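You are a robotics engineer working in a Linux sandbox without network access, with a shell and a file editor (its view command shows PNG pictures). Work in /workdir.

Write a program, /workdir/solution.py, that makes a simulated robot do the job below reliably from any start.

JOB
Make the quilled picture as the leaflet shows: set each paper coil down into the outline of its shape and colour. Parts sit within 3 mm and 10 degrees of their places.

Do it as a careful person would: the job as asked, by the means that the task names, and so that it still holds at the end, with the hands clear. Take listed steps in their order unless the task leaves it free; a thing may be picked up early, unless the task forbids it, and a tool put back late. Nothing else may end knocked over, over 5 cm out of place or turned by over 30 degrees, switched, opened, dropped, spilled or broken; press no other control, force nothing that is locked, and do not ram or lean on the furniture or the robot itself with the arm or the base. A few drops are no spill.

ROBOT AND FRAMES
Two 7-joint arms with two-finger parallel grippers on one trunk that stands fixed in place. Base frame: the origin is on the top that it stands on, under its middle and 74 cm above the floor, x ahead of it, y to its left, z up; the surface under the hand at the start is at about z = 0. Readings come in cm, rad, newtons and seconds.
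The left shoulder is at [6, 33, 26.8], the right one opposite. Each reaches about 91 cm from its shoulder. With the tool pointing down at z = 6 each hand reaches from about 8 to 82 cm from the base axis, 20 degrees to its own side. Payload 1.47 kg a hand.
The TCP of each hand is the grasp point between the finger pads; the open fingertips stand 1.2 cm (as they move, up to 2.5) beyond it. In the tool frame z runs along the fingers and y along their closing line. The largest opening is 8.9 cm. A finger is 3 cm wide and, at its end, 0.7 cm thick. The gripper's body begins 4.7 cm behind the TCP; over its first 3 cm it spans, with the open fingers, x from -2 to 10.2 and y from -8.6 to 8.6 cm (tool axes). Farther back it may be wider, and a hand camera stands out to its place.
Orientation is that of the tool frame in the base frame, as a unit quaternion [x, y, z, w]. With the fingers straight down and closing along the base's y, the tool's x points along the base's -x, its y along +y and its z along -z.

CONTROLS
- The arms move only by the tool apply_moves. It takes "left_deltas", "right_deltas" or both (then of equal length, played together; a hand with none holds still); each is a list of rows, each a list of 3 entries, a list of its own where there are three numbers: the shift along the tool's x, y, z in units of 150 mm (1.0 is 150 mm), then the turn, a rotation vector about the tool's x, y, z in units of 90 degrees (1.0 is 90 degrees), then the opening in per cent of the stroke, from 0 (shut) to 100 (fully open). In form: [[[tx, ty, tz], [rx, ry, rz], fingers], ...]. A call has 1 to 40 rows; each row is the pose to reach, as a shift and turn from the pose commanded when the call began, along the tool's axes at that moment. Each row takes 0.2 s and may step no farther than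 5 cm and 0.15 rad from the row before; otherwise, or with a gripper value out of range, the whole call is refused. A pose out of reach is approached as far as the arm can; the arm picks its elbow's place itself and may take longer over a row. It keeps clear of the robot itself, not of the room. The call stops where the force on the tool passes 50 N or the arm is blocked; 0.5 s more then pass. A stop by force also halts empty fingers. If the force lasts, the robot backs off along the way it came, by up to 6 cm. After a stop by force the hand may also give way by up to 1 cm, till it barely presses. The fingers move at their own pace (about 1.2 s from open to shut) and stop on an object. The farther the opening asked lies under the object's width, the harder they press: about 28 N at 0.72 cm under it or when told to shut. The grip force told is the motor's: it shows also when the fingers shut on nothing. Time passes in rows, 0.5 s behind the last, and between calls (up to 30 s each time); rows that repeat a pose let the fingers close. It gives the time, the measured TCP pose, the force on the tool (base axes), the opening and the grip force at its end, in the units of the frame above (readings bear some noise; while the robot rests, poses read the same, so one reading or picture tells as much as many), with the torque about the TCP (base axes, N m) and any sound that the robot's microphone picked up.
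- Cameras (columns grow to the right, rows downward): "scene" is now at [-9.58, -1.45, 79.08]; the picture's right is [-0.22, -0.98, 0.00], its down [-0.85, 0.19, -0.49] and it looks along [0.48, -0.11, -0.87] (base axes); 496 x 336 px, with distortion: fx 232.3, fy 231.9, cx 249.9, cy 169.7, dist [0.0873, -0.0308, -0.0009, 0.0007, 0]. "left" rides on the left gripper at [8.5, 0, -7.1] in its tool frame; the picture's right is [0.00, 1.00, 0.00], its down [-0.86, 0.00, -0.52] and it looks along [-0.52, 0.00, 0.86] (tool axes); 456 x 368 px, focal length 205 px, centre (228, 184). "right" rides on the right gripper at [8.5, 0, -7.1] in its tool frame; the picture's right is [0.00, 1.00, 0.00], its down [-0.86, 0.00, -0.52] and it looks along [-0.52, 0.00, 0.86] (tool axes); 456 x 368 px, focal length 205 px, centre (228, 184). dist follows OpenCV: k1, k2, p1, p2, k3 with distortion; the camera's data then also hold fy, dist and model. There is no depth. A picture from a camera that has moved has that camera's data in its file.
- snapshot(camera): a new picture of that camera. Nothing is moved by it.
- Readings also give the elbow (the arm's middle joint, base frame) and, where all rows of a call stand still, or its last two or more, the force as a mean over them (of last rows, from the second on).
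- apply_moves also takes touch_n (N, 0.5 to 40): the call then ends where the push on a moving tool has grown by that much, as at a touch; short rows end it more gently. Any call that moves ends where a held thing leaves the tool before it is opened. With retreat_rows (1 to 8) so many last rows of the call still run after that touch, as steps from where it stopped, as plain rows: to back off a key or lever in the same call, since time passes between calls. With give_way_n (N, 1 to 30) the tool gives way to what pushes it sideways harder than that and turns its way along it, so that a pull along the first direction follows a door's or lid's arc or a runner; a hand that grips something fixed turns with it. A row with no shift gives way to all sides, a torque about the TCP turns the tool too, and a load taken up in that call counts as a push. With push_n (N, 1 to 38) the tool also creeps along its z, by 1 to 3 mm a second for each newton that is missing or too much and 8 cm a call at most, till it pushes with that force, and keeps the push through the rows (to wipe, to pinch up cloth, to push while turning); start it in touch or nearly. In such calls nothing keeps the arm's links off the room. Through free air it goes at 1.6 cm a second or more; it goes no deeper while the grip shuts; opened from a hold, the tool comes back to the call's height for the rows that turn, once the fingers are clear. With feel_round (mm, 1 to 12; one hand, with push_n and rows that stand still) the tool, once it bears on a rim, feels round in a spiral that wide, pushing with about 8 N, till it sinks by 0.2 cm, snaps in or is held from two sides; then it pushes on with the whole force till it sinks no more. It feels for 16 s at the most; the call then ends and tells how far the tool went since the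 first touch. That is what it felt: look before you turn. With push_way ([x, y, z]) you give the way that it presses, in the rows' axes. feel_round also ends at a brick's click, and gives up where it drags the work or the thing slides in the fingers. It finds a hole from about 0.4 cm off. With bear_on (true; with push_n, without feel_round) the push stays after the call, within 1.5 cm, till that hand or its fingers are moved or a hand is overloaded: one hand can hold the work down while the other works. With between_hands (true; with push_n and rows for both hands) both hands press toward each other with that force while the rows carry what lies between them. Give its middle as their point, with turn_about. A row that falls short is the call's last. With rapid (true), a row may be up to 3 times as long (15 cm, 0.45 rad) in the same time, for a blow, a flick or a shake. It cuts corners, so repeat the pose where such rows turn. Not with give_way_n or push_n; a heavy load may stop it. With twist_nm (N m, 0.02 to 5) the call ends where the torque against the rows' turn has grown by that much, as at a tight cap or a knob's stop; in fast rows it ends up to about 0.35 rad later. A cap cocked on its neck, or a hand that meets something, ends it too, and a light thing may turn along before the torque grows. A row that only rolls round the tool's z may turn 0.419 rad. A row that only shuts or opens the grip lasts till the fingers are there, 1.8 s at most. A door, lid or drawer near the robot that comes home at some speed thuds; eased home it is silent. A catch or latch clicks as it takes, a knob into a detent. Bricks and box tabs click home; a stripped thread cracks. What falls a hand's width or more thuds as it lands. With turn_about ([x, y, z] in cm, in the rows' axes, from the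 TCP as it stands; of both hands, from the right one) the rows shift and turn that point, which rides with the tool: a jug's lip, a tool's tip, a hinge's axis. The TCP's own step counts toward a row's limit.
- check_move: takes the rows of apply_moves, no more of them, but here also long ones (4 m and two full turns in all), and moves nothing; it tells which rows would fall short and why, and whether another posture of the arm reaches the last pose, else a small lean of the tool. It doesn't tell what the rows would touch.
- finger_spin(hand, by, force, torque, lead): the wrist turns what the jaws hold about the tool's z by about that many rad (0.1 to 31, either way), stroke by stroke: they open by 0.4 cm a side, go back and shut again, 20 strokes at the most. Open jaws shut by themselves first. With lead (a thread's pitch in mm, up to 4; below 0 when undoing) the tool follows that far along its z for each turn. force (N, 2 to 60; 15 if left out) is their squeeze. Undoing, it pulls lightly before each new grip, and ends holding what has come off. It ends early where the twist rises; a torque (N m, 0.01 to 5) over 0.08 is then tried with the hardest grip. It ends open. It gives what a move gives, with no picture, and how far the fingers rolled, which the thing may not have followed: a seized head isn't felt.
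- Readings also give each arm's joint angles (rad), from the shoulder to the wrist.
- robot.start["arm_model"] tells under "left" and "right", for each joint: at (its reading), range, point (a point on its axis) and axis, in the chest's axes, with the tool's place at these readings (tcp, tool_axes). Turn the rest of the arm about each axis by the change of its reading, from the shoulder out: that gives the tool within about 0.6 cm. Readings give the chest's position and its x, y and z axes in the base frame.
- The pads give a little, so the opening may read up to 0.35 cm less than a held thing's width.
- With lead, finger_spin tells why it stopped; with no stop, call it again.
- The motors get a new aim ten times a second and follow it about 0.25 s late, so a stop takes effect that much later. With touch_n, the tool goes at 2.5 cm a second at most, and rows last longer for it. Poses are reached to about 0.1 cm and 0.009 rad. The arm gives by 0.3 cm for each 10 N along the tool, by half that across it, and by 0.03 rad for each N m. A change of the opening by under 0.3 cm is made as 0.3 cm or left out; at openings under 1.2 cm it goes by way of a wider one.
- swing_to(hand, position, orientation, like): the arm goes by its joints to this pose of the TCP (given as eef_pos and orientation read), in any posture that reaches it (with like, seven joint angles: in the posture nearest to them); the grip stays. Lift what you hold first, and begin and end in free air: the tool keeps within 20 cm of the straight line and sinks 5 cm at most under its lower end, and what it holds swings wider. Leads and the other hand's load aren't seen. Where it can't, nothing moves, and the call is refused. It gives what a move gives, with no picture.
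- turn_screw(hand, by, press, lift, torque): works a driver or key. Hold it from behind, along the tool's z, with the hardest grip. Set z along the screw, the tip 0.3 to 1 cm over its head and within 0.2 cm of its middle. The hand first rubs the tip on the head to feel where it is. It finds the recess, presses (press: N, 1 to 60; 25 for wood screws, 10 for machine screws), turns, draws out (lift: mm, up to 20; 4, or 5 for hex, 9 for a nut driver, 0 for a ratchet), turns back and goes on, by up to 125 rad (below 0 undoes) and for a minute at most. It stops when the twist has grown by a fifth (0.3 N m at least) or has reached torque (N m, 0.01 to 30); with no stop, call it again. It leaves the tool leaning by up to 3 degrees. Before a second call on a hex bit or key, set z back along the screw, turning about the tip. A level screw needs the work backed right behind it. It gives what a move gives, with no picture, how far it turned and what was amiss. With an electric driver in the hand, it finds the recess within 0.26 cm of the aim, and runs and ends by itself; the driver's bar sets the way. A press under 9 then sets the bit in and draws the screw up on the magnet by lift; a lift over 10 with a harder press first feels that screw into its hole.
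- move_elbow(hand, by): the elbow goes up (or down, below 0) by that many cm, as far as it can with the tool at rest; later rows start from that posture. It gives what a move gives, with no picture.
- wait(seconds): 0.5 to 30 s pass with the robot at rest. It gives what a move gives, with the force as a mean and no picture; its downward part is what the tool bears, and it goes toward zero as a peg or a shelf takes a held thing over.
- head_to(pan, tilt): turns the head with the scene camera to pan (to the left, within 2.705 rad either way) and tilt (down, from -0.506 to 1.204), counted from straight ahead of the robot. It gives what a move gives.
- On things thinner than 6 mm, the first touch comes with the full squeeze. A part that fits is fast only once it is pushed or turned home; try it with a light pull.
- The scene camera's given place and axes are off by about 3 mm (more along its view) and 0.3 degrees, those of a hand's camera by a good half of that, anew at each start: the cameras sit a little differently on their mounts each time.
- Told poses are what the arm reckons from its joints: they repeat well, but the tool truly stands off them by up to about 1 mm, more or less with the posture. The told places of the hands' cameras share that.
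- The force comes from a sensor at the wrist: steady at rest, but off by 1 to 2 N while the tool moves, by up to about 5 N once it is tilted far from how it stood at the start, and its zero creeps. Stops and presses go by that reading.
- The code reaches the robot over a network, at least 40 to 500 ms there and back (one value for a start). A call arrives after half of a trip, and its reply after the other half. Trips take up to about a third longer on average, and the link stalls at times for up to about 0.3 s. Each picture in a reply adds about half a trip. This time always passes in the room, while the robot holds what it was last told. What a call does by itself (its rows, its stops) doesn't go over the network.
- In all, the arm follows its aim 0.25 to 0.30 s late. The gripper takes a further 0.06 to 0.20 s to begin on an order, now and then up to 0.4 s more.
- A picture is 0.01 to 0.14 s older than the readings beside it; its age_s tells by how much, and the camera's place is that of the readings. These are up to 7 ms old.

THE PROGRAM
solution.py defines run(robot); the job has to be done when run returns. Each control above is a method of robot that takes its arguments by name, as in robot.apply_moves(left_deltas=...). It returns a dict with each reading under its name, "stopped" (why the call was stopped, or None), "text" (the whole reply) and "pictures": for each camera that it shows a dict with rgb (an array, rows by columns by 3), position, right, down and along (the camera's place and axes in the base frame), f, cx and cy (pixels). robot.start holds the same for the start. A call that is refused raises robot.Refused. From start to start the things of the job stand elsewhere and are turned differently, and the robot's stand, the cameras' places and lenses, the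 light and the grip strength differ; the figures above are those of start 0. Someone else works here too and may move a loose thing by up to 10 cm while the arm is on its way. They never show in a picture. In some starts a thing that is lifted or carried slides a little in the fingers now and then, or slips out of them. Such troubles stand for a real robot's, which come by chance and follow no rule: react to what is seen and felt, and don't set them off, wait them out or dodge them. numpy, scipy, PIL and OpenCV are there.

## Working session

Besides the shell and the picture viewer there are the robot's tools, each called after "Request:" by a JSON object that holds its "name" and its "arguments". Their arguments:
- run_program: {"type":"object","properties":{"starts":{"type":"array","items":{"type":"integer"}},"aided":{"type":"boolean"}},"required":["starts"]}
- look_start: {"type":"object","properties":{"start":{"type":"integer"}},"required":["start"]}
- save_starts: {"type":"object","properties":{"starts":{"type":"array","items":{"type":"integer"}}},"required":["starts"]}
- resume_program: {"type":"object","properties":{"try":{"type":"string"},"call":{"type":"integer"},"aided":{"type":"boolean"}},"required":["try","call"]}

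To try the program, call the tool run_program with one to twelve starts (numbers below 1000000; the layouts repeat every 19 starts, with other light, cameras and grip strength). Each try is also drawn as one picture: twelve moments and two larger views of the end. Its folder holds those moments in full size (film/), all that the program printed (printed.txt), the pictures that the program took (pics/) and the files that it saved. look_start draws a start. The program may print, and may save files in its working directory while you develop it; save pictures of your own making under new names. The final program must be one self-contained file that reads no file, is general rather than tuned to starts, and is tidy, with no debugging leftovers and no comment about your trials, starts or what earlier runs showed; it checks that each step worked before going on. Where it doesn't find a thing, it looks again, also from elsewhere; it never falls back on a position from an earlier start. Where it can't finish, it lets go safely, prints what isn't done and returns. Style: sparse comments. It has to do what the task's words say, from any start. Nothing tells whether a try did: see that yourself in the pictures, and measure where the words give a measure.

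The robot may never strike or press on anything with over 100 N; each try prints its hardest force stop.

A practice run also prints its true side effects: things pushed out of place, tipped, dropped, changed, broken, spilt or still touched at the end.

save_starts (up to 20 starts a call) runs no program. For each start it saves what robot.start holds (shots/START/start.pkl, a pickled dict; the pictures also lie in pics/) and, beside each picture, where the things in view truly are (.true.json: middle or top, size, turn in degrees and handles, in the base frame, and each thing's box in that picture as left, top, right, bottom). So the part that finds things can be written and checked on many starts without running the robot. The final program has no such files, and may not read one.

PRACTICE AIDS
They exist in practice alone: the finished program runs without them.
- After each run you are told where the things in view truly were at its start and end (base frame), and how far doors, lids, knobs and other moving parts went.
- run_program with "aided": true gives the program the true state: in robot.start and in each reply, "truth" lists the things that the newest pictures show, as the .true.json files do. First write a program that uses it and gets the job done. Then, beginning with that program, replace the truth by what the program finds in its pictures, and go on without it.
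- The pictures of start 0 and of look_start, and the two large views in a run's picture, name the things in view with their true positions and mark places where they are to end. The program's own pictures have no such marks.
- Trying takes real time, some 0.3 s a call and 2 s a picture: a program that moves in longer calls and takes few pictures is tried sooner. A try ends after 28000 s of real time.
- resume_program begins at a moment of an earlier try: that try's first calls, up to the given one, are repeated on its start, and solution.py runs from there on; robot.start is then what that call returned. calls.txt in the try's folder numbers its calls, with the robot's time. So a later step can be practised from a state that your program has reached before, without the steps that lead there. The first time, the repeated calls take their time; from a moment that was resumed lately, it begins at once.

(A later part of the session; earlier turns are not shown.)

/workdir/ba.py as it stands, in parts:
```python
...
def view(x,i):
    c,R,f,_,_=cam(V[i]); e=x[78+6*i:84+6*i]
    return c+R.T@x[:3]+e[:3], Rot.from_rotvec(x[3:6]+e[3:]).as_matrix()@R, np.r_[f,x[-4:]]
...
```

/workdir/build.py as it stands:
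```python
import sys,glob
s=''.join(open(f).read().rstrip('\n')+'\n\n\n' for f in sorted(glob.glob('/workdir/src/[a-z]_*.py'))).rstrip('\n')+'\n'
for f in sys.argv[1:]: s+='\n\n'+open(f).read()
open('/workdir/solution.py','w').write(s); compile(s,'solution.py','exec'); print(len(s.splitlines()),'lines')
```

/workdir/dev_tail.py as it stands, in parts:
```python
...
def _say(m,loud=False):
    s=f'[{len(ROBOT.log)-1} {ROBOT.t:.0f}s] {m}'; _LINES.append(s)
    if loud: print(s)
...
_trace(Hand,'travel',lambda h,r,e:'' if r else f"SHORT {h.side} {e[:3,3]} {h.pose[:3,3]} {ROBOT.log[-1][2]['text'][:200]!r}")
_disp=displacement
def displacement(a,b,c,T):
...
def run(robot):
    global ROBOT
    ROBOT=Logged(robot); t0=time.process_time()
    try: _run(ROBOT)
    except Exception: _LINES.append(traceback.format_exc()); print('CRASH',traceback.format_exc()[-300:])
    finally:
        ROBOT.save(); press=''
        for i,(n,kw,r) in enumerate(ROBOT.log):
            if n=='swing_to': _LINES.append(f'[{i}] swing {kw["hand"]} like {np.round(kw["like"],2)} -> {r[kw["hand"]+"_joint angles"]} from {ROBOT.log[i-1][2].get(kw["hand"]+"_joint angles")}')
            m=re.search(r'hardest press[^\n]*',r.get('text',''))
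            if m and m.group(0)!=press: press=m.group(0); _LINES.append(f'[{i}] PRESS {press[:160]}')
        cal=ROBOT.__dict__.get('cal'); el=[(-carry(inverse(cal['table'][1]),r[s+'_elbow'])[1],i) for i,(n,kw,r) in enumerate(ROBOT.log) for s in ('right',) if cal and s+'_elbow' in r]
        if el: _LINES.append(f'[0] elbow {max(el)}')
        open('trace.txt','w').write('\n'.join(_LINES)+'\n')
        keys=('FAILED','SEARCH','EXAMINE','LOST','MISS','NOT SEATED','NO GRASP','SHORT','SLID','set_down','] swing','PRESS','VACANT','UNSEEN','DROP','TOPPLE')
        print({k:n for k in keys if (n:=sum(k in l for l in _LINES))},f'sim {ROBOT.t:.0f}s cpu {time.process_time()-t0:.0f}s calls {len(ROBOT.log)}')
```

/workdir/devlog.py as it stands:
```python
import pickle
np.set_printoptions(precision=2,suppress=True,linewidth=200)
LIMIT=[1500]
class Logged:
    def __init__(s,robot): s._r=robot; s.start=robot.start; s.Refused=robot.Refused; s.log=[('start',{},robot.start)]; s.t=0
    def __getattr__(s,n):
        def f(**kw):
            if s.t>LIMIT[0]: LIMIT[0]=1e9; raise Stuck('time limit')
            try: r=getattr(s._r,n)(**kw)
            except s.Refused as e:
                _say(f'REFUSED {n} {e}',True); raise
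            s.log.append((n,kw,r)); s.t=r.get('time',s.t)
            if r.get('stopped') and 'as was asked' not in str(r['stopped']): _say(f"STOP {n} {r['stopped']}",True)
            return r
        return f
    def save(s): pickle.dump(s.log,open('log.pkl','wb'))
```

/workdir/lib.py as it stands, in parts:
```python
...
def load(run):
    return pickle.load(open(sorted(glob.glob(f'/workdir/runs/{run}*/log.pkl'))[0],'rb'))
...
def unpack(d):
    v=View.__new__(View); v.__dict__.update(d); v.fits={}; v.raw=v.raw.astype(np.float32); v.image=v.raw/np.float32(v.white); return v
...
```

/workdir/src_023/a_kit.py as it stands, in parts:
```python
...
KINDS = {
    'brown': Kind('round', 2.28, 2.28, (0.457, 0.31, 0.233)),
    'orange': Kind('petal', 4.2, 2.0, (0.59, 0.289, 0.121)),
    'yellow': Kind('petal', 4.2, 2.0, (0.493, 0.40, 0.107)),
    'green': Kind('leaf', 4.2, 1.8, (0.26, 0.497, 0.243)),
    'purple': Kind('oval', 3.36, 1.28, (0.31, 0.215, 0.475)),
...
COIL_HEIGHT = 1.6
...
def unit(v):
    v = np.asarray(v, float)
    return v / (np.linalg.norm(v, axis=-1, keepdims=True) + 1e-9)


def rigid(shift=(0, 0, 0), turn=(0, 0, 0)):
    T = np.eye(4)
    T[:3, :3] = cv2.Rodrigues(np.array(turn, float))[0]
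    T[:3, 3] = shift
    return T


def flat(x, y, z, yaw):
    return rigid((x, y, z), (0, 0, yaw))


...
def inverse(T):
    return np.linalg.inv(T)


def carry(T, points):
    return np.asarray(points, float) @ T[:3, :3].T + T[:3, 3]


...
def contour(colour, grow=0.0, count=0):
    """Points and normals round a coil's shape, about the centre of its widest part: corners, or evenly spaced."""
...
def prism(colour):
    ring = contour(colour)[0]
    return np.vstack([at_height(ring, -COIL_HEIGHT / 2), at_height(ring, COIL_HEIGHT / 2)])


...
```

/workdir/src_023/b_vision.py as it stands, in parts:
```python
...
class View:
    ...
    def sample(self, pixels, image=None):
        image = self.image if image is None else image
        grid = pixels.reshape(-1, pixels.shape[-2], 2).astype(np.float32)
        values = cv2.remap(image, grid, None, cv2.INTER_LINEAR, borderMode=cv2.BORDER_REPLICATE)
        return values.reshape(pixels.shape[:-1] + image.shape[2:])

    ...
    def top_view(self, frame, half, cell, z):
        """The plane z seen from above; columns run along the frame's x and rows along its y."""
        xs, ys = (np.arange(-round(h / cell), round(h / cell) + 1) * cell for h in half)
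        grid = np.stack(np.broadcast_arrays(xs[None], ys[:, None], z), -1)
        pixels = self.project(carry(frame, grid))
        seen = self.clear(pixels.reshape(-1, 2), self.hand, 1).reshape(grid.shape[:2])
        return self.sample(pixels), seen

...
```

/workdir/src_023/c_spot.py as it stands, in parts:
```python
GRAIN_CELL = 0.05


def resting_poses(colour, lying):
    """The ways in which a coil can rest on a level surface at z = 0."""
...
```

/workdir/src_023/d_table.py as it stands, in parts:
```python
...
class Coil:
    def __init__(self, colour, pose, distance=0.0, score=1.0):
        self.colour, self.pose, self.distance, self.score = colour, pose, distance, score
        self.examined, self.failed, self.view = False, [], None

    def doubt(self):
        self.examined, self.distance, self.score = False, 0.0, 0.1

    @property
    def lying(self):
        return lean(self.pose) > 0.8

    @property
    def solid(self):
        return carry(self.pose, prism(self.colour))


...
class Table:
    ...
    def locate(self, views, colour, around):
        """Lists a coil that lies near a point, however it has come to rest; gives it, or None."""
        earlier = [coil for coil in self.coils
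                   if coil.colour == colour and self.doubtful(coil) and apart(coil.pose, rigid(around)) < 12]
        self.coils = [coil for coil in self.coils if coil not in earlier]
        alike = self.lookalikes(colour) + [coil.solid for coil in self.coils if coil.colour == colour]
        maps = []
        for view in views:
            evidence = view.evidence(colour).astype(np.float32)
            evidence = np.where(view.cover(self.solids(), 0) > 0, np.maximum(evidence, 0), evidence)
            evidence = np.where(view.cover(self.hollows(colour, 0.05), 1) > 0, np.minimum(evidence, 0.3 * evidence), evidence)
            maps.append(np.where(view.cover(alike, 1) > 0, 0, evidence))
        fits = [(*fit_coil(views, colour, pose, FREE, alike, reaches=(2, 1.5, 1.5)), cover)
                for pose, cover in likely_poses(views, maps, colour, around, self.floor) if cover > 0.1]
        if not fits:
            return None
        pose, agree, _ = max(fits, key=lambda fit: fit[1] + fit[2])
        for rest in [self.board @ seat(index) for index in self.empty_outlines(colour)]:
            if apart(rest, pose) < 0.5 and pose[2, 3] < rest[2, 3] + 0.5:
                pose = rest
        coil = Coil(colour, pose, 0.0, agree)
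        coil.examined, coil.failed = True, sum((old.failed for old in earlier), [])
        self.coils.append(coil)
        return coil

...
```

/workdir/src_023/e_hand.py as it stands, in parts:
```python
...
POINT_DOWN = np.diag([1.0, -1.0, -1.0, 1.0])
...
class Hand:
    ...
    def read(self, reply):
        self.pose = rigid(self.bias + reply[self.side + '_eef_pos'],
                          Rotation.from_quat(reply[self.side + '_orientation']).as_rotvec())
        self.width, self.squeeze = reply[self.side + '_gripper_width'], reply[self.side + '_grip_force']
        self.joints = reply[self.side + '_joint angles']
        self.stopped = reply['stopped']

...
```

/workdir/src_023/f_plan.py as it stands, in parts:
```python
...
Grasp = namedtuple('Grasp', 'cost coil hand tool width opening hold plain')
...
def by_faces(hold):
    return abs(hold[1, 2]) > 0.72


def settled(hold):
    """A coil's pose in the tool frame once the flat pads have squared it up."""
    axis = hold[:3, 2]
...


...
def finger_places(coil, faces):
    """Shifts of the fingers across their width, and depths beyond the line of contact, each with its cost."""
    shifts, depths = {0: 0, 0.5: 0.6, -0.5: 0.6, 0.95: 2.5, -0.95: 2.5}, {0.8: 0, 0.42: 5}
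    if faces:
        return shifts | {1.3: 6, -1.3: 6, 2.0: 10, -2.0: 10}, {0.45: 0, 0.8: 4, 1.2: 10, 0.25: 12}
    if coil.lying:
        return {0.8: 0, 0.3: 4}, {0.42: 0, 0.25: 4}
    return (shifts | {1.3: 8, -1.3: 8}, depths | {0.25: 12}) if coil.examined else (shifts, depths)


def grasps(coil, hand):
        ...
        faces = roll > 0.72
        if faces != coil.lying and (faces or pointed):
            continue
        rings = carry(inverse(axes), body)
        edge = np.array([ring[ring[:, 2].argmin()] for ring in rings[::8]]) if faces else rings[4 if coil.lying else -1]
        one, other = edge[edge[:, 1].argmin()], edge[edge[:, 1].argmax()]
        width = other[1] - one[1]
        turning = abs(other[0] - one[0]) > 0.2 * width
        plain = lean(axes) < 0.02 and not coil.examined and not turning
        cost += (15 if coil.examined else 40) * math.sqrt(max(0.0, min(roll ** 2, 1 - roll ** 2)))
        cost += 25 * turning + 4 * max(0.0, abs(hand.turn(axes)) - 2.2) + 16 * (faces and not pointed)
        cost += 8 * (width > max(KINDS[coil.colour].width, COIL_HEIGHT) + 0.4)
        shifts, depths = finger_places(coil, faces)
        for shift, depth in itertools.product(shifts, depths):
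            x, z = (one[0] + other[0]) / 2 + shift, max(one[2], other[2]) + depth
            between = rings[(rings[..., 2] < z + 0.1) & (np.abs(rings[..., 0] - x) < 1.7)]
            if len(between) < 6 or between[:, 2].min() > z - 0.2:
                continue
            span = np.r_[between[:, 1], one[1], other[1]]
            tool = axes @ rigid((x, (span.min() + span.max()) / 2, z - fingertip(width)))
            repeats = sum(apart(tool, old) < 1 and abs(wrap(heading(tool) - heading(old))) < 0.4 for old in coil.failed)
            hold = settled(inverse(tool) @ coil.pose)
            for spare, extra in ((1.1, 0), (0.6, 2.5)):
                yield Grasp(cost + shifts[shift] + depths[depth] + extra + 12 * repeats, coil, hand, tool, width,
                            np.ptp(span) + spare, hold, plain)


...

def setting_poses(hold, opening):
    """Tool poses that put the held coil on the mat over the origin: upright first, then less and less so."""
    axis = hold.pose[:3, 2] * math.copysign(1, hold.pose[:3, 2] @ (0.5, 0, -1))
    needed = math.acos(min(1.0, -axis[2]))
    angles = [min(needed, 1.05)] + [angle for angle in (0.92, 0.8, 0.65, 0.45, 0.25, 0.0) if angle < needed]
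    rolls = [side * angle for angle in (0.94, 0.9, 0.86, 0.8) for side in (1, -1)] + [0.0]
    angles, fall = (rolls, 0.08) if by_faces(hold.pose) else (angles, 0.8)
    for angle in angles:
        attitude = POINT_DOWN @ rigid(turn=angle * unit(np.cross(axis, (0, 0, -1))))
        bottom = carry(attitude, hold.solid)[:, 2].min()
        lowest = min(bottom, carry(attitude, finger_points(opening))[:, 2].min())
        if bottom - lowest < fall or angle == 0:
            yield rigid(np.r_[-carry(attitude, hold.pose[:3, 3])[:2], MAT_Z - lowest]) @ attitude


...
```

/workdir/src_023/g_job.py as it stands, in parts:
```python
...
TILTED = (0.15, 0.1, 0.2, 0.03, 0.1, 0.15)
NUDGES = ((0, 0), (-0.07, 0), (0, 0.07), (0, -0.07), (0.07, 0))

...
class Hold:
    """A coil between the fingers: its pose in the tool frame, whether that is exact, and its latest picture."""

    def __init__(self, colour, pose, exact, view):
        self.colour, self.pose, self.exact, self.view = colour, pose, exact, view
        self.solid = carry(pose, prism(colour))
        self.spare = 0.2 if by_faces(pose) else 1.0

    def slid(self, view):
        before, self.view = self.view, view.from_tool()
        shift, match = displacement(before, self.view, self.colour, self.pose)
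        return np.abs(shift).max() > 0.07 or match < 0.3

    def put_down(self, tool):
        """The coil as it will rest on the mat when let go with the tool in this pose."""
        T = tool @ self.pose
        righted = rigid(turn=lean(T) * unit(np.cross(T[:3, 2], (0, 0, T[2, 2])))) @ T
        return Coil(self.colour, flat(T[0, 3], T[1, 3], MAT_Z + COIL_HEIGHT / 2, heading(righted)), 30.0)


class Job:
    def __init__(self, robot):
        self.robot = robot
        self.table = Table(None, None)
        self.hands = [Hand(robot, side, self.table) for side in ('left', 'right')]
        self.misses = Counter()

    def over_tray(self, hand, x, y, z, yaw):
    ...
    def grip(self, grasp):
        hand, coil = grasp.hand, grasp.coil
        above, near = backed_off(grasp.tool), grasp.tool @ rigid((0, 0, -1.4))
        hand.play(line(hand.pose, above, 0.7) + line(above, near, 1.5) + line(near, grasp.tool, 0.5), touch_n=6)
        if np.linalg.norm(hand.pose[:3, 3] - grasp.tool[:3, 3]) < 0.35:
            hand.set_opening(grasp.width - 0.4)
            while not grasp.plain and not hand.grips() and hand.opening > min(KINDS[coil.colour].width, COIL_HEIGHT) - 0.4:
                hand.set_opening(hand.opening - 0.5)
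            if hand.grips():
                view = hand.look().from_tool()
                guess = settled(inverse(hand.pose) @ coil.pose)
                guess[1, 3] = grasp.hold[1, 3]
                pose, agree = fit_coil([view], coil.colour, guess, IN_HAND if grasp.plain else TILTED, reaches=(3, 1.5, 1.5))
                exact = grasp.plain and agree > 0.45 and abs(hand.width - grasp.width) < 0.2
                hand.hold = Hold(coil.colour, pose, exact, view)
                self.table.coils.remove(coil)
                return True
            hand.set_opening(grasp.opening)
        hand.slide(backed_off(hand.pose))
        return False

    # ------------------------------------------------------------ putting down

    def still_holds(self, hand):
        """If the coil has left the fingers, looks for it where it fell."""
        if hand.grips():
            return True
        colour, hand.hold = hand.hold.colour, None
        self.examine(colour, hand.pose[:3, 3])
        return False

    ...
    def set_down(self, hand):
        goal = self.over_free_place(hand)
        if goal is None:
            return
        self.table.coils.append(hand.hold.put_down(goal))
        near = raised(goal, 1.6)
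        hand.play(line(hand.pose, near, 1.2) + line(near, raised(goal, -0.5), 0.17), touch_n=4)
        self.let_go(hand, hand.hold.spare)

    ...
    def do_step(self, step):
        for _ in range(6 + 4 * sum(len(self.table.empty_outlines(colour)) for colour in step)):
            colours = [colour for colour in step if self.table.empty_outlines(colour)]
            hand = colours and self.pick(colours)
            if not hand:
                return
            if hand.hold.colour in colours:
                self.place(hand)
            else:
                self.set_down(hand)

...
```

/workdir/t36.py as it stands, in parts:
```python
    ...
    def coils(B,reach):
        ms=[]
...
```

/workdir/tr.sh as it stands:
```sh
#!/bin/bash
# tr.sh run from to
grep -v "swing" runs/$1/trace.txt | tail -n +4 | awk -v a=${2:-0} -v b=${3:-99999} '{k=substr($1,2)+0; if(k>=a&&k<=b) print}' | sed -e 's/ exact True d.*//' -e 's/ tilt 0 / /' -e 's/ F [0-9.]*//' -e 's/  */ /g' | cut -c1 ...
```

View /workdir/v/a.png

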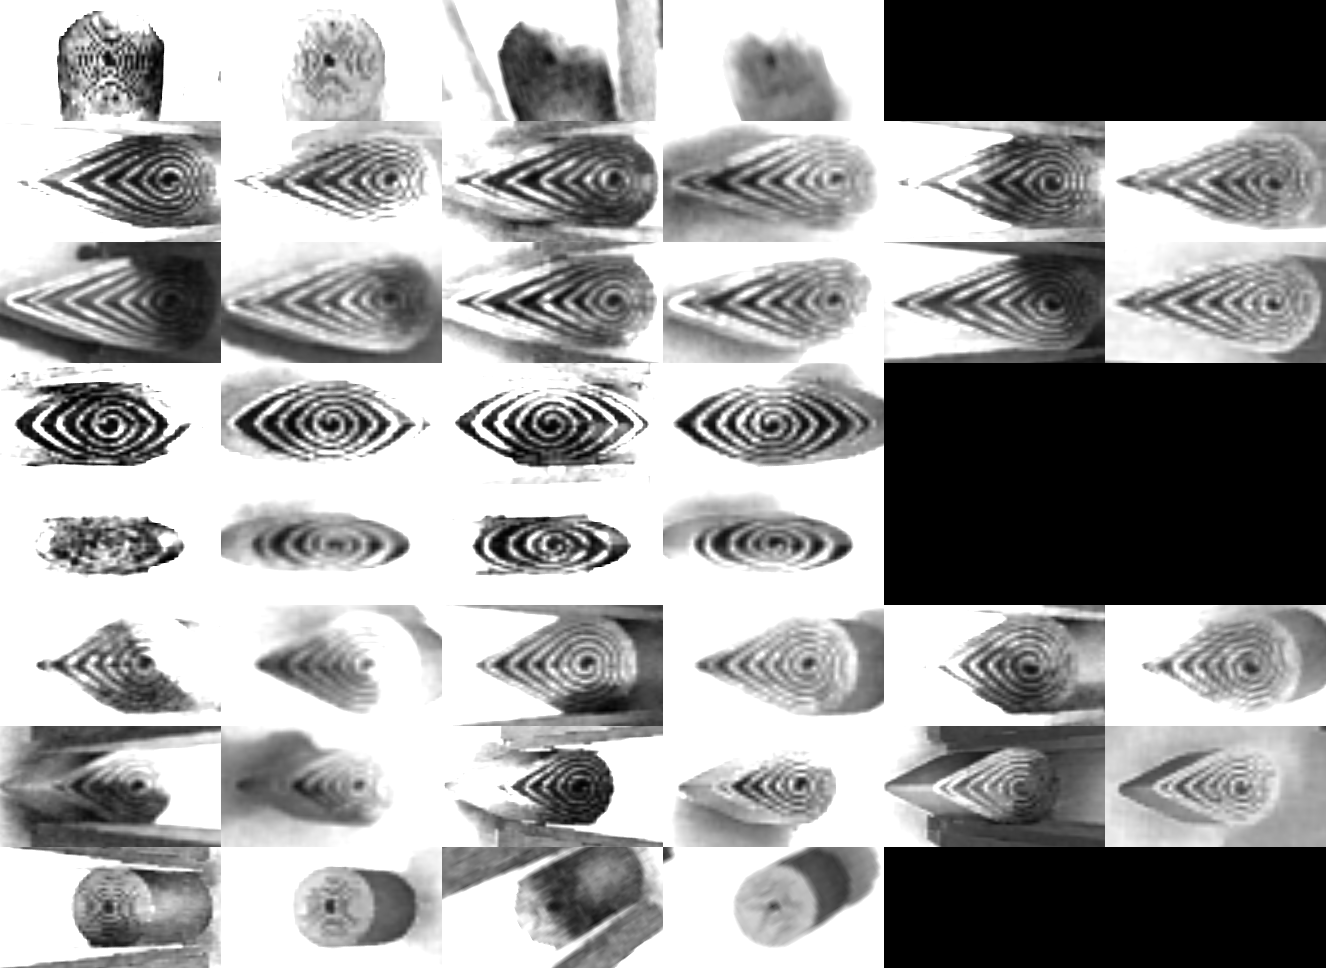

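```bash
cd /workdir && cat > t66.py <<'E'
from lib import *
import src_patch if False else None
E
cat > t66.py <<'E'
from lib import *
def best(sample,field,colour,rad=None):
    ring = contour(colour, -0.05)[0][:, :2]; c0=(ring.min(0) + ring.max(0)) / 2
    ring = (ring - c0) / GRAIN_CELL + (np.array(sample.shape[::-1]) - 1) / 2
    face = cv2.fillConvexPoly(np.zeros_like(sample), np.round(ring).astype(np.int32), 1)
    if rad:
        yy,xx=np.mgrid[:face.shape[0],:face.shape[1]]; e=(-c0)/GRAIN_CELL+(np.array(sample.shape[::-1]) - 1) / 2
        face*=np.hypot(xx-e[0],yy-e[1])*GRAIN_CELL<rad
    energy = cv2.matchTemplate(field ** 2, face, cv2.TM_CCORR) * (sample ** 2 * face).sum()
    return (cv2.matchTemplate(field, sample * face, cv2.TM_CCORR) / np.sqrt(np.maximum(energy, 1e-6))).max()
GRAIN_CELL=float(sys.argv[1]); import lib; lib.GRAIN_CELL=GRAIN_CELL; k=0.05/GRAIN_CELL
def grain(view, colour, T, margin):
    _, length, width, _ = KINDS[colour]
    middle = T @ rigid((contour(colour)[0][:, 0].max() - length / 2, 0, 0))
    top, _ = view.top_view(middle, (length / 2 + margin, width / 2 + margin), GRAIN_CELL, COIL_HEIGHT / 2)
    shade = np.log(top.sum(-1) + 0.08)
    lines = cv2.GaussianBlur(shade, (0, 0), 0.55*k) - cv2.GaussianBlur(shade, (0, 0), 1.1*k)
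    return (lines / np.sqrt(cv2.GaussianBlur(lines ** 2, (0, 0), 4*k) + 0.01 ** 2)).astype(np.float32)
for rad in (None,1.0,0.6,0.4):
  res={}
  for r in (7,9,10,13):
    R=[o for o in pickle.load(open(f'/tmp/face_023_start{r}.pkl','rb')) if o['exact'] and o['tilt'] is not None and KINDS[o['colour']].form!='round']
    for o in R: v=unpack(o['view']); o['s']=grain(v,o['colour'],o['pose'],0); o['f']=grain(v,o['colour'],o['pose'],0.2)
    for a,b in itertools.permutations(R,2):
        if KINDS[a['colour']][:3]!=KINDS[b['colour']][:3]: continue
        c=a['colour']; tw=[a['s']]+([a['s'][::-1,::-1]] if KINDS[c].form in('leaf','oval') else [])
        same=max(best(np.ascontiguousarray(s),b['f'],c,rad) for s in tw); mir=max(best(np.ascontiguousarray(s[::-1]),b['f'],c,rad) for s in tw)
        sg=1 if (a['tilt']>90)==(b['tilt']>90) else -1
        res.setdefault(c,[]).append((sg*(same-mir),max(same,mir)))
  print(rad,{c:(len(v),np.percentile([x[0] for x in v],[0,10,50]).round(2).tolist(),round(float(np.median([x[1] for x in v])),2)) for c,v in res.items()})
E
python3 t66.py 0.05; python3 t66.py 0.02
```

```text
None {'orange': (223, [-0.01, 0.08, 0.19], 0.63), 'yellow': (289, [-0.09, 0.04, 0.17], 0.62), 'green': (8, [0.06, 0.06, 0.18], 0.65), 'blue': (12, [0.18, 0.18, 0.23], 0.65), 'pink': (14, [-0.07, -0.03, 0.1], 0.39)}
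1.0 {'orange': (223, [-0.06, 0.1, 0.2], 0.54), 'yellow': (289, [-0.1, 0.08, 0.18], 0.52), 'green': (8, [0.11, 0.11, 0.24], 0.6), 'blue': (12, [0.15, 0.15, 0.21], 0.6), 'pink': (14, [-0.08, -0.03, 0.09], 0.33)}
0.6 {'orange': (223, [0.02, 0.14, 0.24], 0.68), 'yellow': (289, [-0.12, 0.11, 0.24], 0.64), 'green': (8, [0.1, 0.11, 0.28], 0.63), 'blue': (12, [0.12, 0.15, 0.35], 0.74), 'pink': (14, [-0.09, -0.03, 0.08], 0.41)}
0.4 {'orange': (223, [-0.01, 0.14, 0.23], 0.73), 'yellow': (289, [-0.21, 0.12, 0.24], 0.71), 'green': (8, [0.07, 0.09, 0.16], 0.64), 'blue': (12, [0.17, 0.2, 0.34], 0.82), 'pink': (14, [-0.03, 0.0, 0.08], 0.55)}
None {'orange': (223, [0.03, 0.09, 0.2], 0.7), 'yellow': (289, [-0.05, 0.06, 0.18], 0.69), 'green': (8, [0.06, 0.06, 0.19], 0.69), 'blue': (12, [0.17, 0.18, 0.25], 0.7), 'pink': (14, [-0.03, 0.0, 0.11], 0.46)}
1.0 {'orange': (223, [-0.03, 0.13, 0.23], 0.61), 'yellow': (289, [-0.09, 0.1, 0.22], 0.58), 'green': (8, [0.14, 0.14, 0.21], 0.65), 'blue': (12, [0.13, 0.15, 0.26], 0.64), 'pink': (14, [-0.06, -0.01, 0.1], 0.4)}
0.6 {'orange': (223, [0.02, 0.17, 0.26], 0.76), 'yellow': (289, [-0.13, 0.15, 0.27], 0.73), 'green': (8, [0.14, 0.14, 0.3], 0.7), 'blue': (12, [0.1, 0.15, 0.32], 0.81), 'pink': (14, [-0.08, -0.01, 0.11], 0.46)}
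0.4 {'orange': (223, [-0.03, 0.17, 0.24], 0.81), 'yellow': (289, [-0.23, 0.15, 0.26], 0.8), 'green': (8, [0.08, 0.09, 0.23], 0.74), 'blue': (12, [0.14, 0.17, 0.34], 0.85), 'pink': (14, [-0.02, 0.01, 0.12], 0.63)}
```

```bash
cd /workdir && cat > t66.py <<'E'
from lib import *
def grain(view, T, half, cell,s1,s2):
    top, _ = view.top_view(T, half, cell, COIL_HEIGHT / 2)
    shade = np.log(top.sum(-1) + 0.08)
    lines = cv2.GaussianBlur(shade, (0, 0), s1/cell) - cv2.GaussianBlur(shade, (0, 0), s2/cell)
    return (lines / np.sqrt(cv2.GaussianBlur(lines ** 2, (0, 0), 0.2/cell) + 0.01 ** 2)).astype(np.float32)
R=[o for r in (7,9,10,13) for o in pickle.load(open(f'/tmp/face_023_start{r}.pkl','rb')) if o['exact'] and o['tilt'] is not None and KINDS[o['colour']].form!='round']
for o in R: o['v']=unpack(o['view'])
for half,s1,s2,m in (((.5,.5),.0275,.055,.15),((.7,.5),.0275,.055,.15),((.7,.5),.0275,.055,.08),((.7,.5),.02,.08,.12),((.35,.35),.02,.08,.12),((1.2,.4),.02,.08,.12)):
  res={}
  for o in R: o['s']=grain(o['v'],o['pose'],half,.02,s1,s2); o['f']=grain(o['v'],o['pose'],np.add(half,m),.02,s1,s2)
  for a,b in itertools.permutations(R,2):
        if KINDS[a['colour']][:3]!=KINDS[b['colour']][:3] or (a['run']!=b['run'] and KINDS[a['colour']].form=='petal'): continue
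        c=a['colour']; tw=[a['s']]+([a['s'][::-1,::-1]] if KINDS[c].form in('leaf','oval') else [])
        f=lambda s:cv2.matchTemplate(b['f'],np.ascontiguousarray(s),cv2.TM_CCOEFF_NORMED).max()
        same=max(f(s) for s in tw); mir=max(f(s[::-1]) for s in tw)
        sg=1 if (a['tilt']>90)==(b['tilt']>90) else -1
        res.setdefault(KINDS[c].form if KINDS[c].form=='petal' else c,[]).append(sg*(same-mir))
  print(half,s1,s2,m,{c:(len(v),np.percentile(v,[0,5,20,50]).round(2).tolist()) for c,v in res.items()})
E
python3 t66.py
```

```text
(0.5, 0.5) 0.0275 0.055 0.15 {'petal': (512, [-0.2, 0.13, 0.2, 0.28]), 'green': (56, [0.08, 0.13, 0.18, 0.25]), 'purple': (12, [0.06, 0.08, 0.21, 0.27]), 'blue': (72, [0.09, 0.17, 0.24, 0.32]), 'pink': (72, [-0.15, -0.08, 0.0, 0.09])}
(0.7, 0.5) 0.0275 0.055 0.15 {'petal': (512, [-0.14, 0.11, 0.19, 0.28]), 'green': (56, [0.15, 0.17, 0.21, 0.28]), 'purple': (12, [0.08, 0.1, 0.15, 0.23]), 'blue': (72, [0.16, 0.2, 0.28, 0.32]), 'pink': (72, [-0.13, -0.04, 0.01, 0.1])}
(0.7, 0.5) 0.0275 0.055 0.08 {'petal': (512, [-0.15, 0.04, 0.18, 0.26]), 'green': (56, [0.15, 0.18, 0.24, 0.31]), 'purple': (12, [0.06, 0.09, 0.15, 0.23]), 'blue': (72, [0.16, 0.21, 0.28, 0.33]), 'pink': (72, [-0.09, -0.03, 0.03, 0.11])}
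(0.7, 0.5) 0.02 0.08 0.12 {'petal': (512, [-0.15, 0.09, 0.17, 0.25]), 'green': (56, [0.13, 0.14, 0.18, 0.26]), 'purple': (12, [0.01, 0.04, 0.09, 0.19]), 'blue': (72, [0.11, 0.15, 0.25, 0.28]), 'pink': (72, [-0.1, -0.07, 0.01, 0.09])}
(0.35, 0.35) 0.02 0.08 0.12 {'petal': (512, [-0.22, 0.07, 0.15, 0.23]), 'green': (56, [-0.06, 0.04, 0.1, 0.17]), 'purple': (12, [-0.03, -0.01, 0.05, 0.16]), 'blue': (72, [0.09, 0.16, 0.19, 0.29]), 'pink': (72, [-0.22, -0.06, 0.03, 0.11])}
(1.2, 0.4) 0.02 0.08 0.12 {'petal': (512, [-0.09, 0.06, 0.12, 0.18]), 'green': (56, [0.08, 0.09, 0.14, 0.2]), 'purple': (12, [-0.0, 0.0, 0.1, 0.15]), 'blue': (72, [0.1, 0.14, 0.2, 0.24]), 'pink': (72, [-0.09, -0.03, 0.02, 0.07])}
```

```bash
cd /workdir && for r in 018_start1 019_start1 019_start12 020_start1; do W=125 ./tr.sh $r | grep -v "examine EX" | sed -e 's/ [0-9]*s\]/]/' -e 's/ at \[[^]]*\]//' -e 's/ exact False.*/ inexact/' -e 's/set_down \(left\|right\) \[[^]]*\]/down/' -e 's/locate \([a-z]*\) \[[^]]*\]/-> \1/' -e 's/ turn -\?[0-9]*//;s/ yaw -\?[0-9]*//;s/ sc [0-9.]*//;s/\[[0-9]*\]//;s/ cost [0-9.]* lean [0-9]*//;s/grip True \(left\|right\)/grip/' | awk '/grip/{printf "\n"} {printf "%s ", $0}' | grep -v "grip [a-z]* tilt [89][0-9]" | cut -c1-100; echo; done
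```

```text
 grip purple w 1.28/1.28  tip_out TOPPLE  down lean 49  -> purple tilt 88 agree 0.96 
 grip pink w 1.60/1.60  tip_out TOPPLE  down lean 49  -> pink tilt 90 agree 0.90 
 grip green w 1.80/1.80  tip_out TOPPLE  down lean 49  locate green NONE 
 grip green w 1.80/1.80  tip_out TOPPLE  down lean 49  locate green NONE 
 grip red w 1.68/1.67  tip_out TOPPLE  down lean 48  -> red tilt 1 agree 1.00 
 grip red tilt 1 w 1.68/1.67  tip_out TOPPLE  down lean 49  locate red NONE  -> yellow tilt 89 agree
 grip yellow w 2.00/2.00  tip_out TOPPLE  down lean 48  locate yellow NONE 
 grip yellow w 2.00/2.00  tip_out TOPPLE  down lean 49  locate yellow NONE  elbow (np.float64(54.979


 grip purple w 1.28/1.27  tip_out TOPPLE  down lean 49  -> purple tilt 89 agree 0.98 
 grip purple tilt 56 w 1.33/1.61 inexact  tip_out TOPPLE  down lean 49  -> purple tilt 88 agree 0.99
 grip pink w 1.60/1.61  tip_out TOPPLE  down lean 49  -> pink tilt 89 agree 0.97 
 grip green w 1.80/1.80  could_travel no left hand would fall short: row 6, 7 (row 6: the arm would 
 grip green w 1.80/1.80  could_travel no left hand would fall short: row 6, 7 (row 6: the arm would 
 grip red w 1.68/1.67 inexact  could_travel no left hand would fall short: row 6, 7 (row 6: the arm 
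 grip red w 1.68/1.67  tip_out TOPPLE  down lean 49  locate red NONE 
 grip yellow w 2.00/2.01  could_travel no left hand would fall short: row 6, 7 (row 6: the arm would

 LAY yellow step d 0.5 deep 0.15 sx 1.0 level -0.05  [-0. -0.04 0.06][ 0.42 0.16 -2.7 ]  [-0.04 0.02
grep: runs/018_start1/trace.txt: No such file or directory
```

```bash
cd /workdir && python3 - <<'E'
def sub(f,*pairs):
    s=open('src/'+f).read()
    for a,b in pairs:
        assert s.count(a)==1,(f,a,s.count(a)); s=s.replace(a,b)
    open('src/'+f,'w').write(s)
s=open('src/c_spot.py').read()
s=s[:s.index('def grain')]+'''def grain(view, T, half, cell):
    """The fine lines on the top face of a coil in this pose, evened out against the light."""
    top, _ = view.top_view(T, half, cell, COIL_HEIGHT / 2)
    shade = np.log(top.sum(-1) + 0.08)
    lines = cv2.GaussianBlur(shade, (0, 0), 0.0275 / cell) - cv2.GaussianBlur(shade, (0, 0), 0.055 / cell)
    return (lines / np.sqrt(cv2.GaussianBlur(lines ** 2, (0, 0), 0.2 / cell) + 0.01 ** 2)).astype(np.float32)


def displacement(before, after, colour, T):
    """How far a coil's top shows shifted from one picture to the next, and how well it is recognised there."""
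    cell, half = 0.05, np.array(KINDS[colour][1:3]) / 2
    ring = contour(colour, -0.05)[0][:, :2]
    middle = (ring.min(0) + ring.max(0)) / 2
    T = T @ rigid((*middle, 0))
    sample, field = grain(before, T, half, cell), grain(after, T, half + 0.8, cell)
    ring = (ring - middle) / cell + (np.array(sample.shape[::-1]) - 1) / 2
    face = cv2.fillConvexPoly(np.zeros_like(sample), np.round(ring).astype(np.int32), 1)
    energy = cv2.matchTemplate(field ** 2, face, cv2.TM_CCORR) * (sample ** 2 * face).sum()
    match = cv2.matchTemplate(field, sample * face, cv2.TM_CCORR) / np.sqrt(np.maximum(energy, 1e-6))
    _, score, _, place = cv2.minMaxLoc(match)
    return cell * (np.array(place) - (np.array(match.shape[::-1]) - 1) / 2), score


def mirrored(view, T, sample):
    """Whether the spiral on a coil's top face winds the other way than in a sample of the grain round its eye."""
    field = grain(view, T, (0.85, 0.65), 0.02)
    same, other = (max(cv2.matchTemplate(field, np.rot90(image, k).copy(), cv2.TM_CCOEFF_NORMED).max() for k in (0, 2))
                   for image in (sample, sample[::-1]))
    return other > same + 0.06
'''
s=s.replace("GRAIN_CELL = 0.05\n\n\n","")
open('src/c_spot.py','w').write(s)
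sub('a_kit.py',("def rigid(shift","def rigid(shift"),("def flat(x, y, z, yaw):","TURNED_OVER = rigid(turn=(math.pi, 0, 0))\n\n\ndef flat(x, y, z, yaw):"))
sub('d_table.py',("        self.examined, self.failed, self.view = False, [], None\n","        self.examined, self.failed, self.view = False, [], None\n        self.top = None  # about where its right side faces, while it is being turned back over\n"),
('''    @property
    def solid(self):''','''    @property
    def oriented(self):
        return self.pose if self.top is None or self.pose[:3, 2] @ self.top > 0 else self.pose @ TURNED_OVER

    @property
    def solid(self):'''),
("        self.coils.append(coil)\n        return coil","        coil.top = earlier[0].top if earlier else None\n        self.coils.append(coil)\n        return coil"))
sub('f_plan.py',
('''        return {0.8: 0, 0.3: 4}, {0.42: 0, 0.25: 4}
''','''        return {0.8: 0, 0.3: 4}, {0.42: 0, 0.25: 4}
    if coil.oriented[2, 2] < 0:
        return shifts, {0.35: 0}
'''),
("not coil.examined and not turning\n","not coil.examined and not turning and coil.oriented[2, 2] > 0\n"),
("            hold = settled(inverse(tool) @ coil.pose)\n","            hold = settled(inverse(tool) @ coil.oriented)\n            backward = coil.top is not None and coil.lying and hold[0, 2] < -0.5\n"),
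("                yield Grasp(cost + shifts[shift] + depths[depth] + extra + 12 * repeats, coil, hand, tool, width,\n                            np.ptp(span) + spare, hold, plain)",
 "                yield Grasp(cost + shifts[shift] + depths[depth] + extra + 12 * repeats + 30 * backward, coil, hand, tool,\n                            width, np.ptp(span) + spare, hold, plain)"))
s=open('src/f_plan.py').read()
old=s[s.index('def setting_poses'):s.index('        bottom = carry(attitude')]
s=s.replace(old,'''def setting_poses(hold, opening):
    """Tool poses that put the held coil on the mat over the origin: as near to right side up as can be, then less so."""
    axis = hold.pose[:3, 2] * (1 if hold.oriented else math.copysign(1, hold.pose[:3, 2] @ (0.5, 0, -1)))
    hinge = np.array([1, 0, 0]) if axis[2] > 0.7 else unit(np.cross(axis, (0, 0, -1)))
    if hold.rolls:
        sides = (1,) if hold.oriented and by_faces(hold.pose) else (1, -1)
        angles, fall = [side * angle for angle in (0.94, 0.9, 0.86, 0.8) for side in sides] + [0.0], 0.08
    else:
        needed = math.acos(min(1.0, -axis[2]))
        angles, fall = [min(needed, 1.05)] + [angle for angle in (0.92, 0.8, 0.65, 0.45, 0.25, 0.0) if angle < needed], 0.8
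    for angle in angles:
        attitude = POINT_DOWN @ rigid(turn=angle * hinge)
''')
open('src/f_plan.py','w').write(s)
sub('g_job.py',
('''    """A coil between the fingers: its pose in the tool frame, whether that is exact, and its latest picture."""

    def __init__(self, colour, pose, exact, view):
        self.colour, self.pose, self.exact, self.view = colour, pose, exact, view
        self.solid = carry(pose, prism(colour))
        self.spare = 0.2 if by_faces(pose) else 1.0
''','''    """A coil between the fingers: its pose in the tool frame and its latest picture.

    The pose may be exact enough for an outline; where it is oriented, its z is known to point out of the right side.
    """

    def __init__(self, colour, pose, view, exact, oriented):
        self.colour, self.pose, self.view, self.exact, self.oriented = colour, pose, view, exact, oriented
        self.solid = carry(pose, prism(colour))
        self.rolls = by_faces(pose) or (oriented and pose[2, 2] > 0.7)
        self.spare = 0.2 if self.rolls else 1.0
'''),
("        self.misses = Counter()\n","        self.misses, self.turnings = Counter(), Counter()\n        self.spirals, self.fallen = {}, set()\n"),
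("guess = settled(inverse(hand.pose) @ coil.pose)","guess = settled(inverse(hand.pose) @ coil.oriented)"),
('''                hand.hold = Hold(coil.colour, pose, exact, view)
''','''                if exact and self.upside_down(coil.colour, view, pose):
                    hand.hold = Hold(coil.colour, pose @ TURNED_OVER, view, exact=False, oriented=True)
                else:
                    hand.hold = Hold(coil.colour, pose, view, exact, oriented=coil.top is not None)
'''),
('''    # ------------------------------------------------------------ putting down
''','''    def upside_down(self, colour, view, pose):
        """Compares a coil that may have tumbled with the first one of its colour; tight round coils show no spiral."""
        if colour not in self.fallen:
            self.spirals[colour] = grain(view, pose, (0.7, 0.5), 0.02)
            return False
        telling = colour in self.spirals and KINDS[colour].form != 'round'
        return telling and self.turnings[colour] < MOST_TURNINGS and mirrored(view, pose, self.spirals[colour])

    # ------------------------------------------------------------ putting down
'''),
("        colour, hand.hold = hand.hold.colour, None\n","        colour, hand.hold = hand.hold.colour, None\n        self.fallen.add(colour)\n"),
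('''        self.table.coils.append(hand.hold.put_down(goal))
''','''        coil = hand.hold.put_down(goal)
        self.turnings[coil.colour] += hand.hold.oriented
        if hand.hold.oriented and self.turnings[coil.colour] < MOST_TURNINGS:
            coil.top = (goal @ hand.hold.pose)[:3, 2]
        self.table.coils.append(coil)
'''),
("for _ in range(6 + 4 * sum(","for _ in range(14 + 4 * sum("),
("NUDGES = (","MOST_TURNINGS = 8\nNUDGES = ("))
E
grep -n "Hold(" *.py src/*.py | grep -v "^solution"; sed -n '/def grip(self/,/def still_holds/p' src/g_job.py
```

```text
t12.py:17:                g.hand.pose=g.tool; g.hand.width=g.width; g.hand.hold=Hold(g.coil.colour,g.hold,False,None); t1=time.time()
t58.py:24:        h=g.hand; T.coils.remove(c); h.pose=g.tool; h.width=g.width; h.hold=Hold(colour,g.hold,False,None); P=Planner(T); tool=P.spot(h,H,[])
src/g_job.py:251:                    hand.hold = Hold(coil.colour, pose @ TURNED_OVER, view, exact=False, oriented=True)
src/g_job.py:253:                    hand.hold = Hold(coil.colour, pose, view, exact, oriented=coil.top is not None)
    def grip(self, grasp):
        hand, coil = grasp.hand, grasp.coil
        above, near = backed_off(grasp.tool), grasp.tool @ rigid((0, 0, -1.4))
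        hand.play(line(hand.pose, above, 0.7) + line(above, near, 1.5) + line(near, grasp.tool, 0.5), touch_n=6)
        if np.linalg.norm(hand.pose[:3, 3] - grasp.tool[:3, 3]) < 0.35:
            hand.set_opening(grasp.width - 0.4)
            while not grasp.plain and not hand.grips() and hand.opening > min(KINDS[coil.colour].width, COIL_HEIGHT) - 0.4:
                hand.set_opening(hand.opening - 0.5)
            if hand.grips():
                view = hand.look().from_tool()
                guess = settled(inverse(hand.pose) @ coil.oriented)
                guess[1, 3] = grasp.hold[1, 3]
                pose, agree = fit_coil([view], coil.colour, guess, IN_HAND if grasp.plain else TILTED, reaches=(3, 1.5, 1.5))
                exact = grasp.plain and agree > 0.45 and abs(hand.width - grasp.width) < 0.2
                if exact and self.upside_down(coil.colour, view, pose):
                    hand.hold = Hold(coil.colour, pose @ TURNED_OVER, view, exact=False, oriented=True)
                else:
                    hand.hold = Hold(coil.colour, pose, view, exact, oriented=coil.top is not None)
                self.table.coils.remove(coil)
                return True
            hand.set_opening(grasp.opening)
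        hand.slide(backed_off(hand.pose))
        return False

    def upside_down(self, colour, view, pose):
        """Compares a coil that may have tumbled with the first one of its colour; tight round coils show no spiral."""
        if colour not in self.fallen:
            self.spirals[colour] = grain(view, pose, (0.7, 0.5), 0.02)
            return False
        telling = colour in self.spirals and KINDS[colour].form != 'round'
        return telling and self.turnings[colour] < MOST_TURNINGS and mirrored(view, pose, self.spirals[colour])

    # ------------------------------------------------------------ putting down

    def still_holds(self, hand):
```

```bash
cd /workdir && sed -i 's/Hold(g.coil.colour,g.hold,False,None)/Hold(g.coil.colour,g.hold,None,False,False)/' t12.py && sed -i 's/Hold(colour,g.hold,False,None)/Hold(colour,g.hold,None,False,False)/' t58.py && cat > exp8.py <<'E'
_ud=Job.upside_down; _FORCED=set()
def _forced(self,colour,view,pose):
    if colour not in _FORCED and KINDS[colour].form!='round':
        _FORCED.add(colour); self.spirals[colour]=grain(view,pose,(0.7,0.5),0.02)[::-1].copy(); self.fallen.add(colour)
    r=_ud(self,colour,view,pose)
    if not r: self.fallen.discard(colour)
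    return r
Job.upside_down=_forced
E
python3 - <<'E'
s=open('/workdir/dev_tail.py').read()
s=s.replace("_disp=displacement","""_mir=mirrored
def mirrored(view,T,sample):
    field=grain(view,T,(0.85,0.65),0.02); r=_mir(view,T,sample)
    _say(f"mirrored {'FLIPPED' if r else 'no'} {[round(float(max(cv2.matchTemplate(field,np.rot90(i,k).copy(),cv2.TM_CCOEFF_NORMED).max() for k in (0,2))),2) for i in (sample,sample[::-1])]}"); return r
_disp=displacement""").replace("'DROP','TOPPLE'","'DROP','FLIPPED'")
open('/workdir/dev_tail.py','w').write(s)
E
python3 t12.py 3 | tail -3; python3 t58.py 2 20; rm -rf src_024; cp -r src src_024; python3 build.py devlog.py dev_tail.py exp8.py
```

```text
[('lying mat ok', 3), ('spot 60', 3), ('up board ok', 11), ('up mat ok', 6)] [] 9.354555368423462
1946 linesTraceback (most recent call last):
  File "/workdir/t12.py", line 18, in <module>
    tool=Planner(T).spot(g.hand,H); c=g.hand.hold.put_down(tool); g.hand.hold=None; g.hand.pose=tool
TypeError: Planner.spot() missing 1 required positional argument: 'barred'
```

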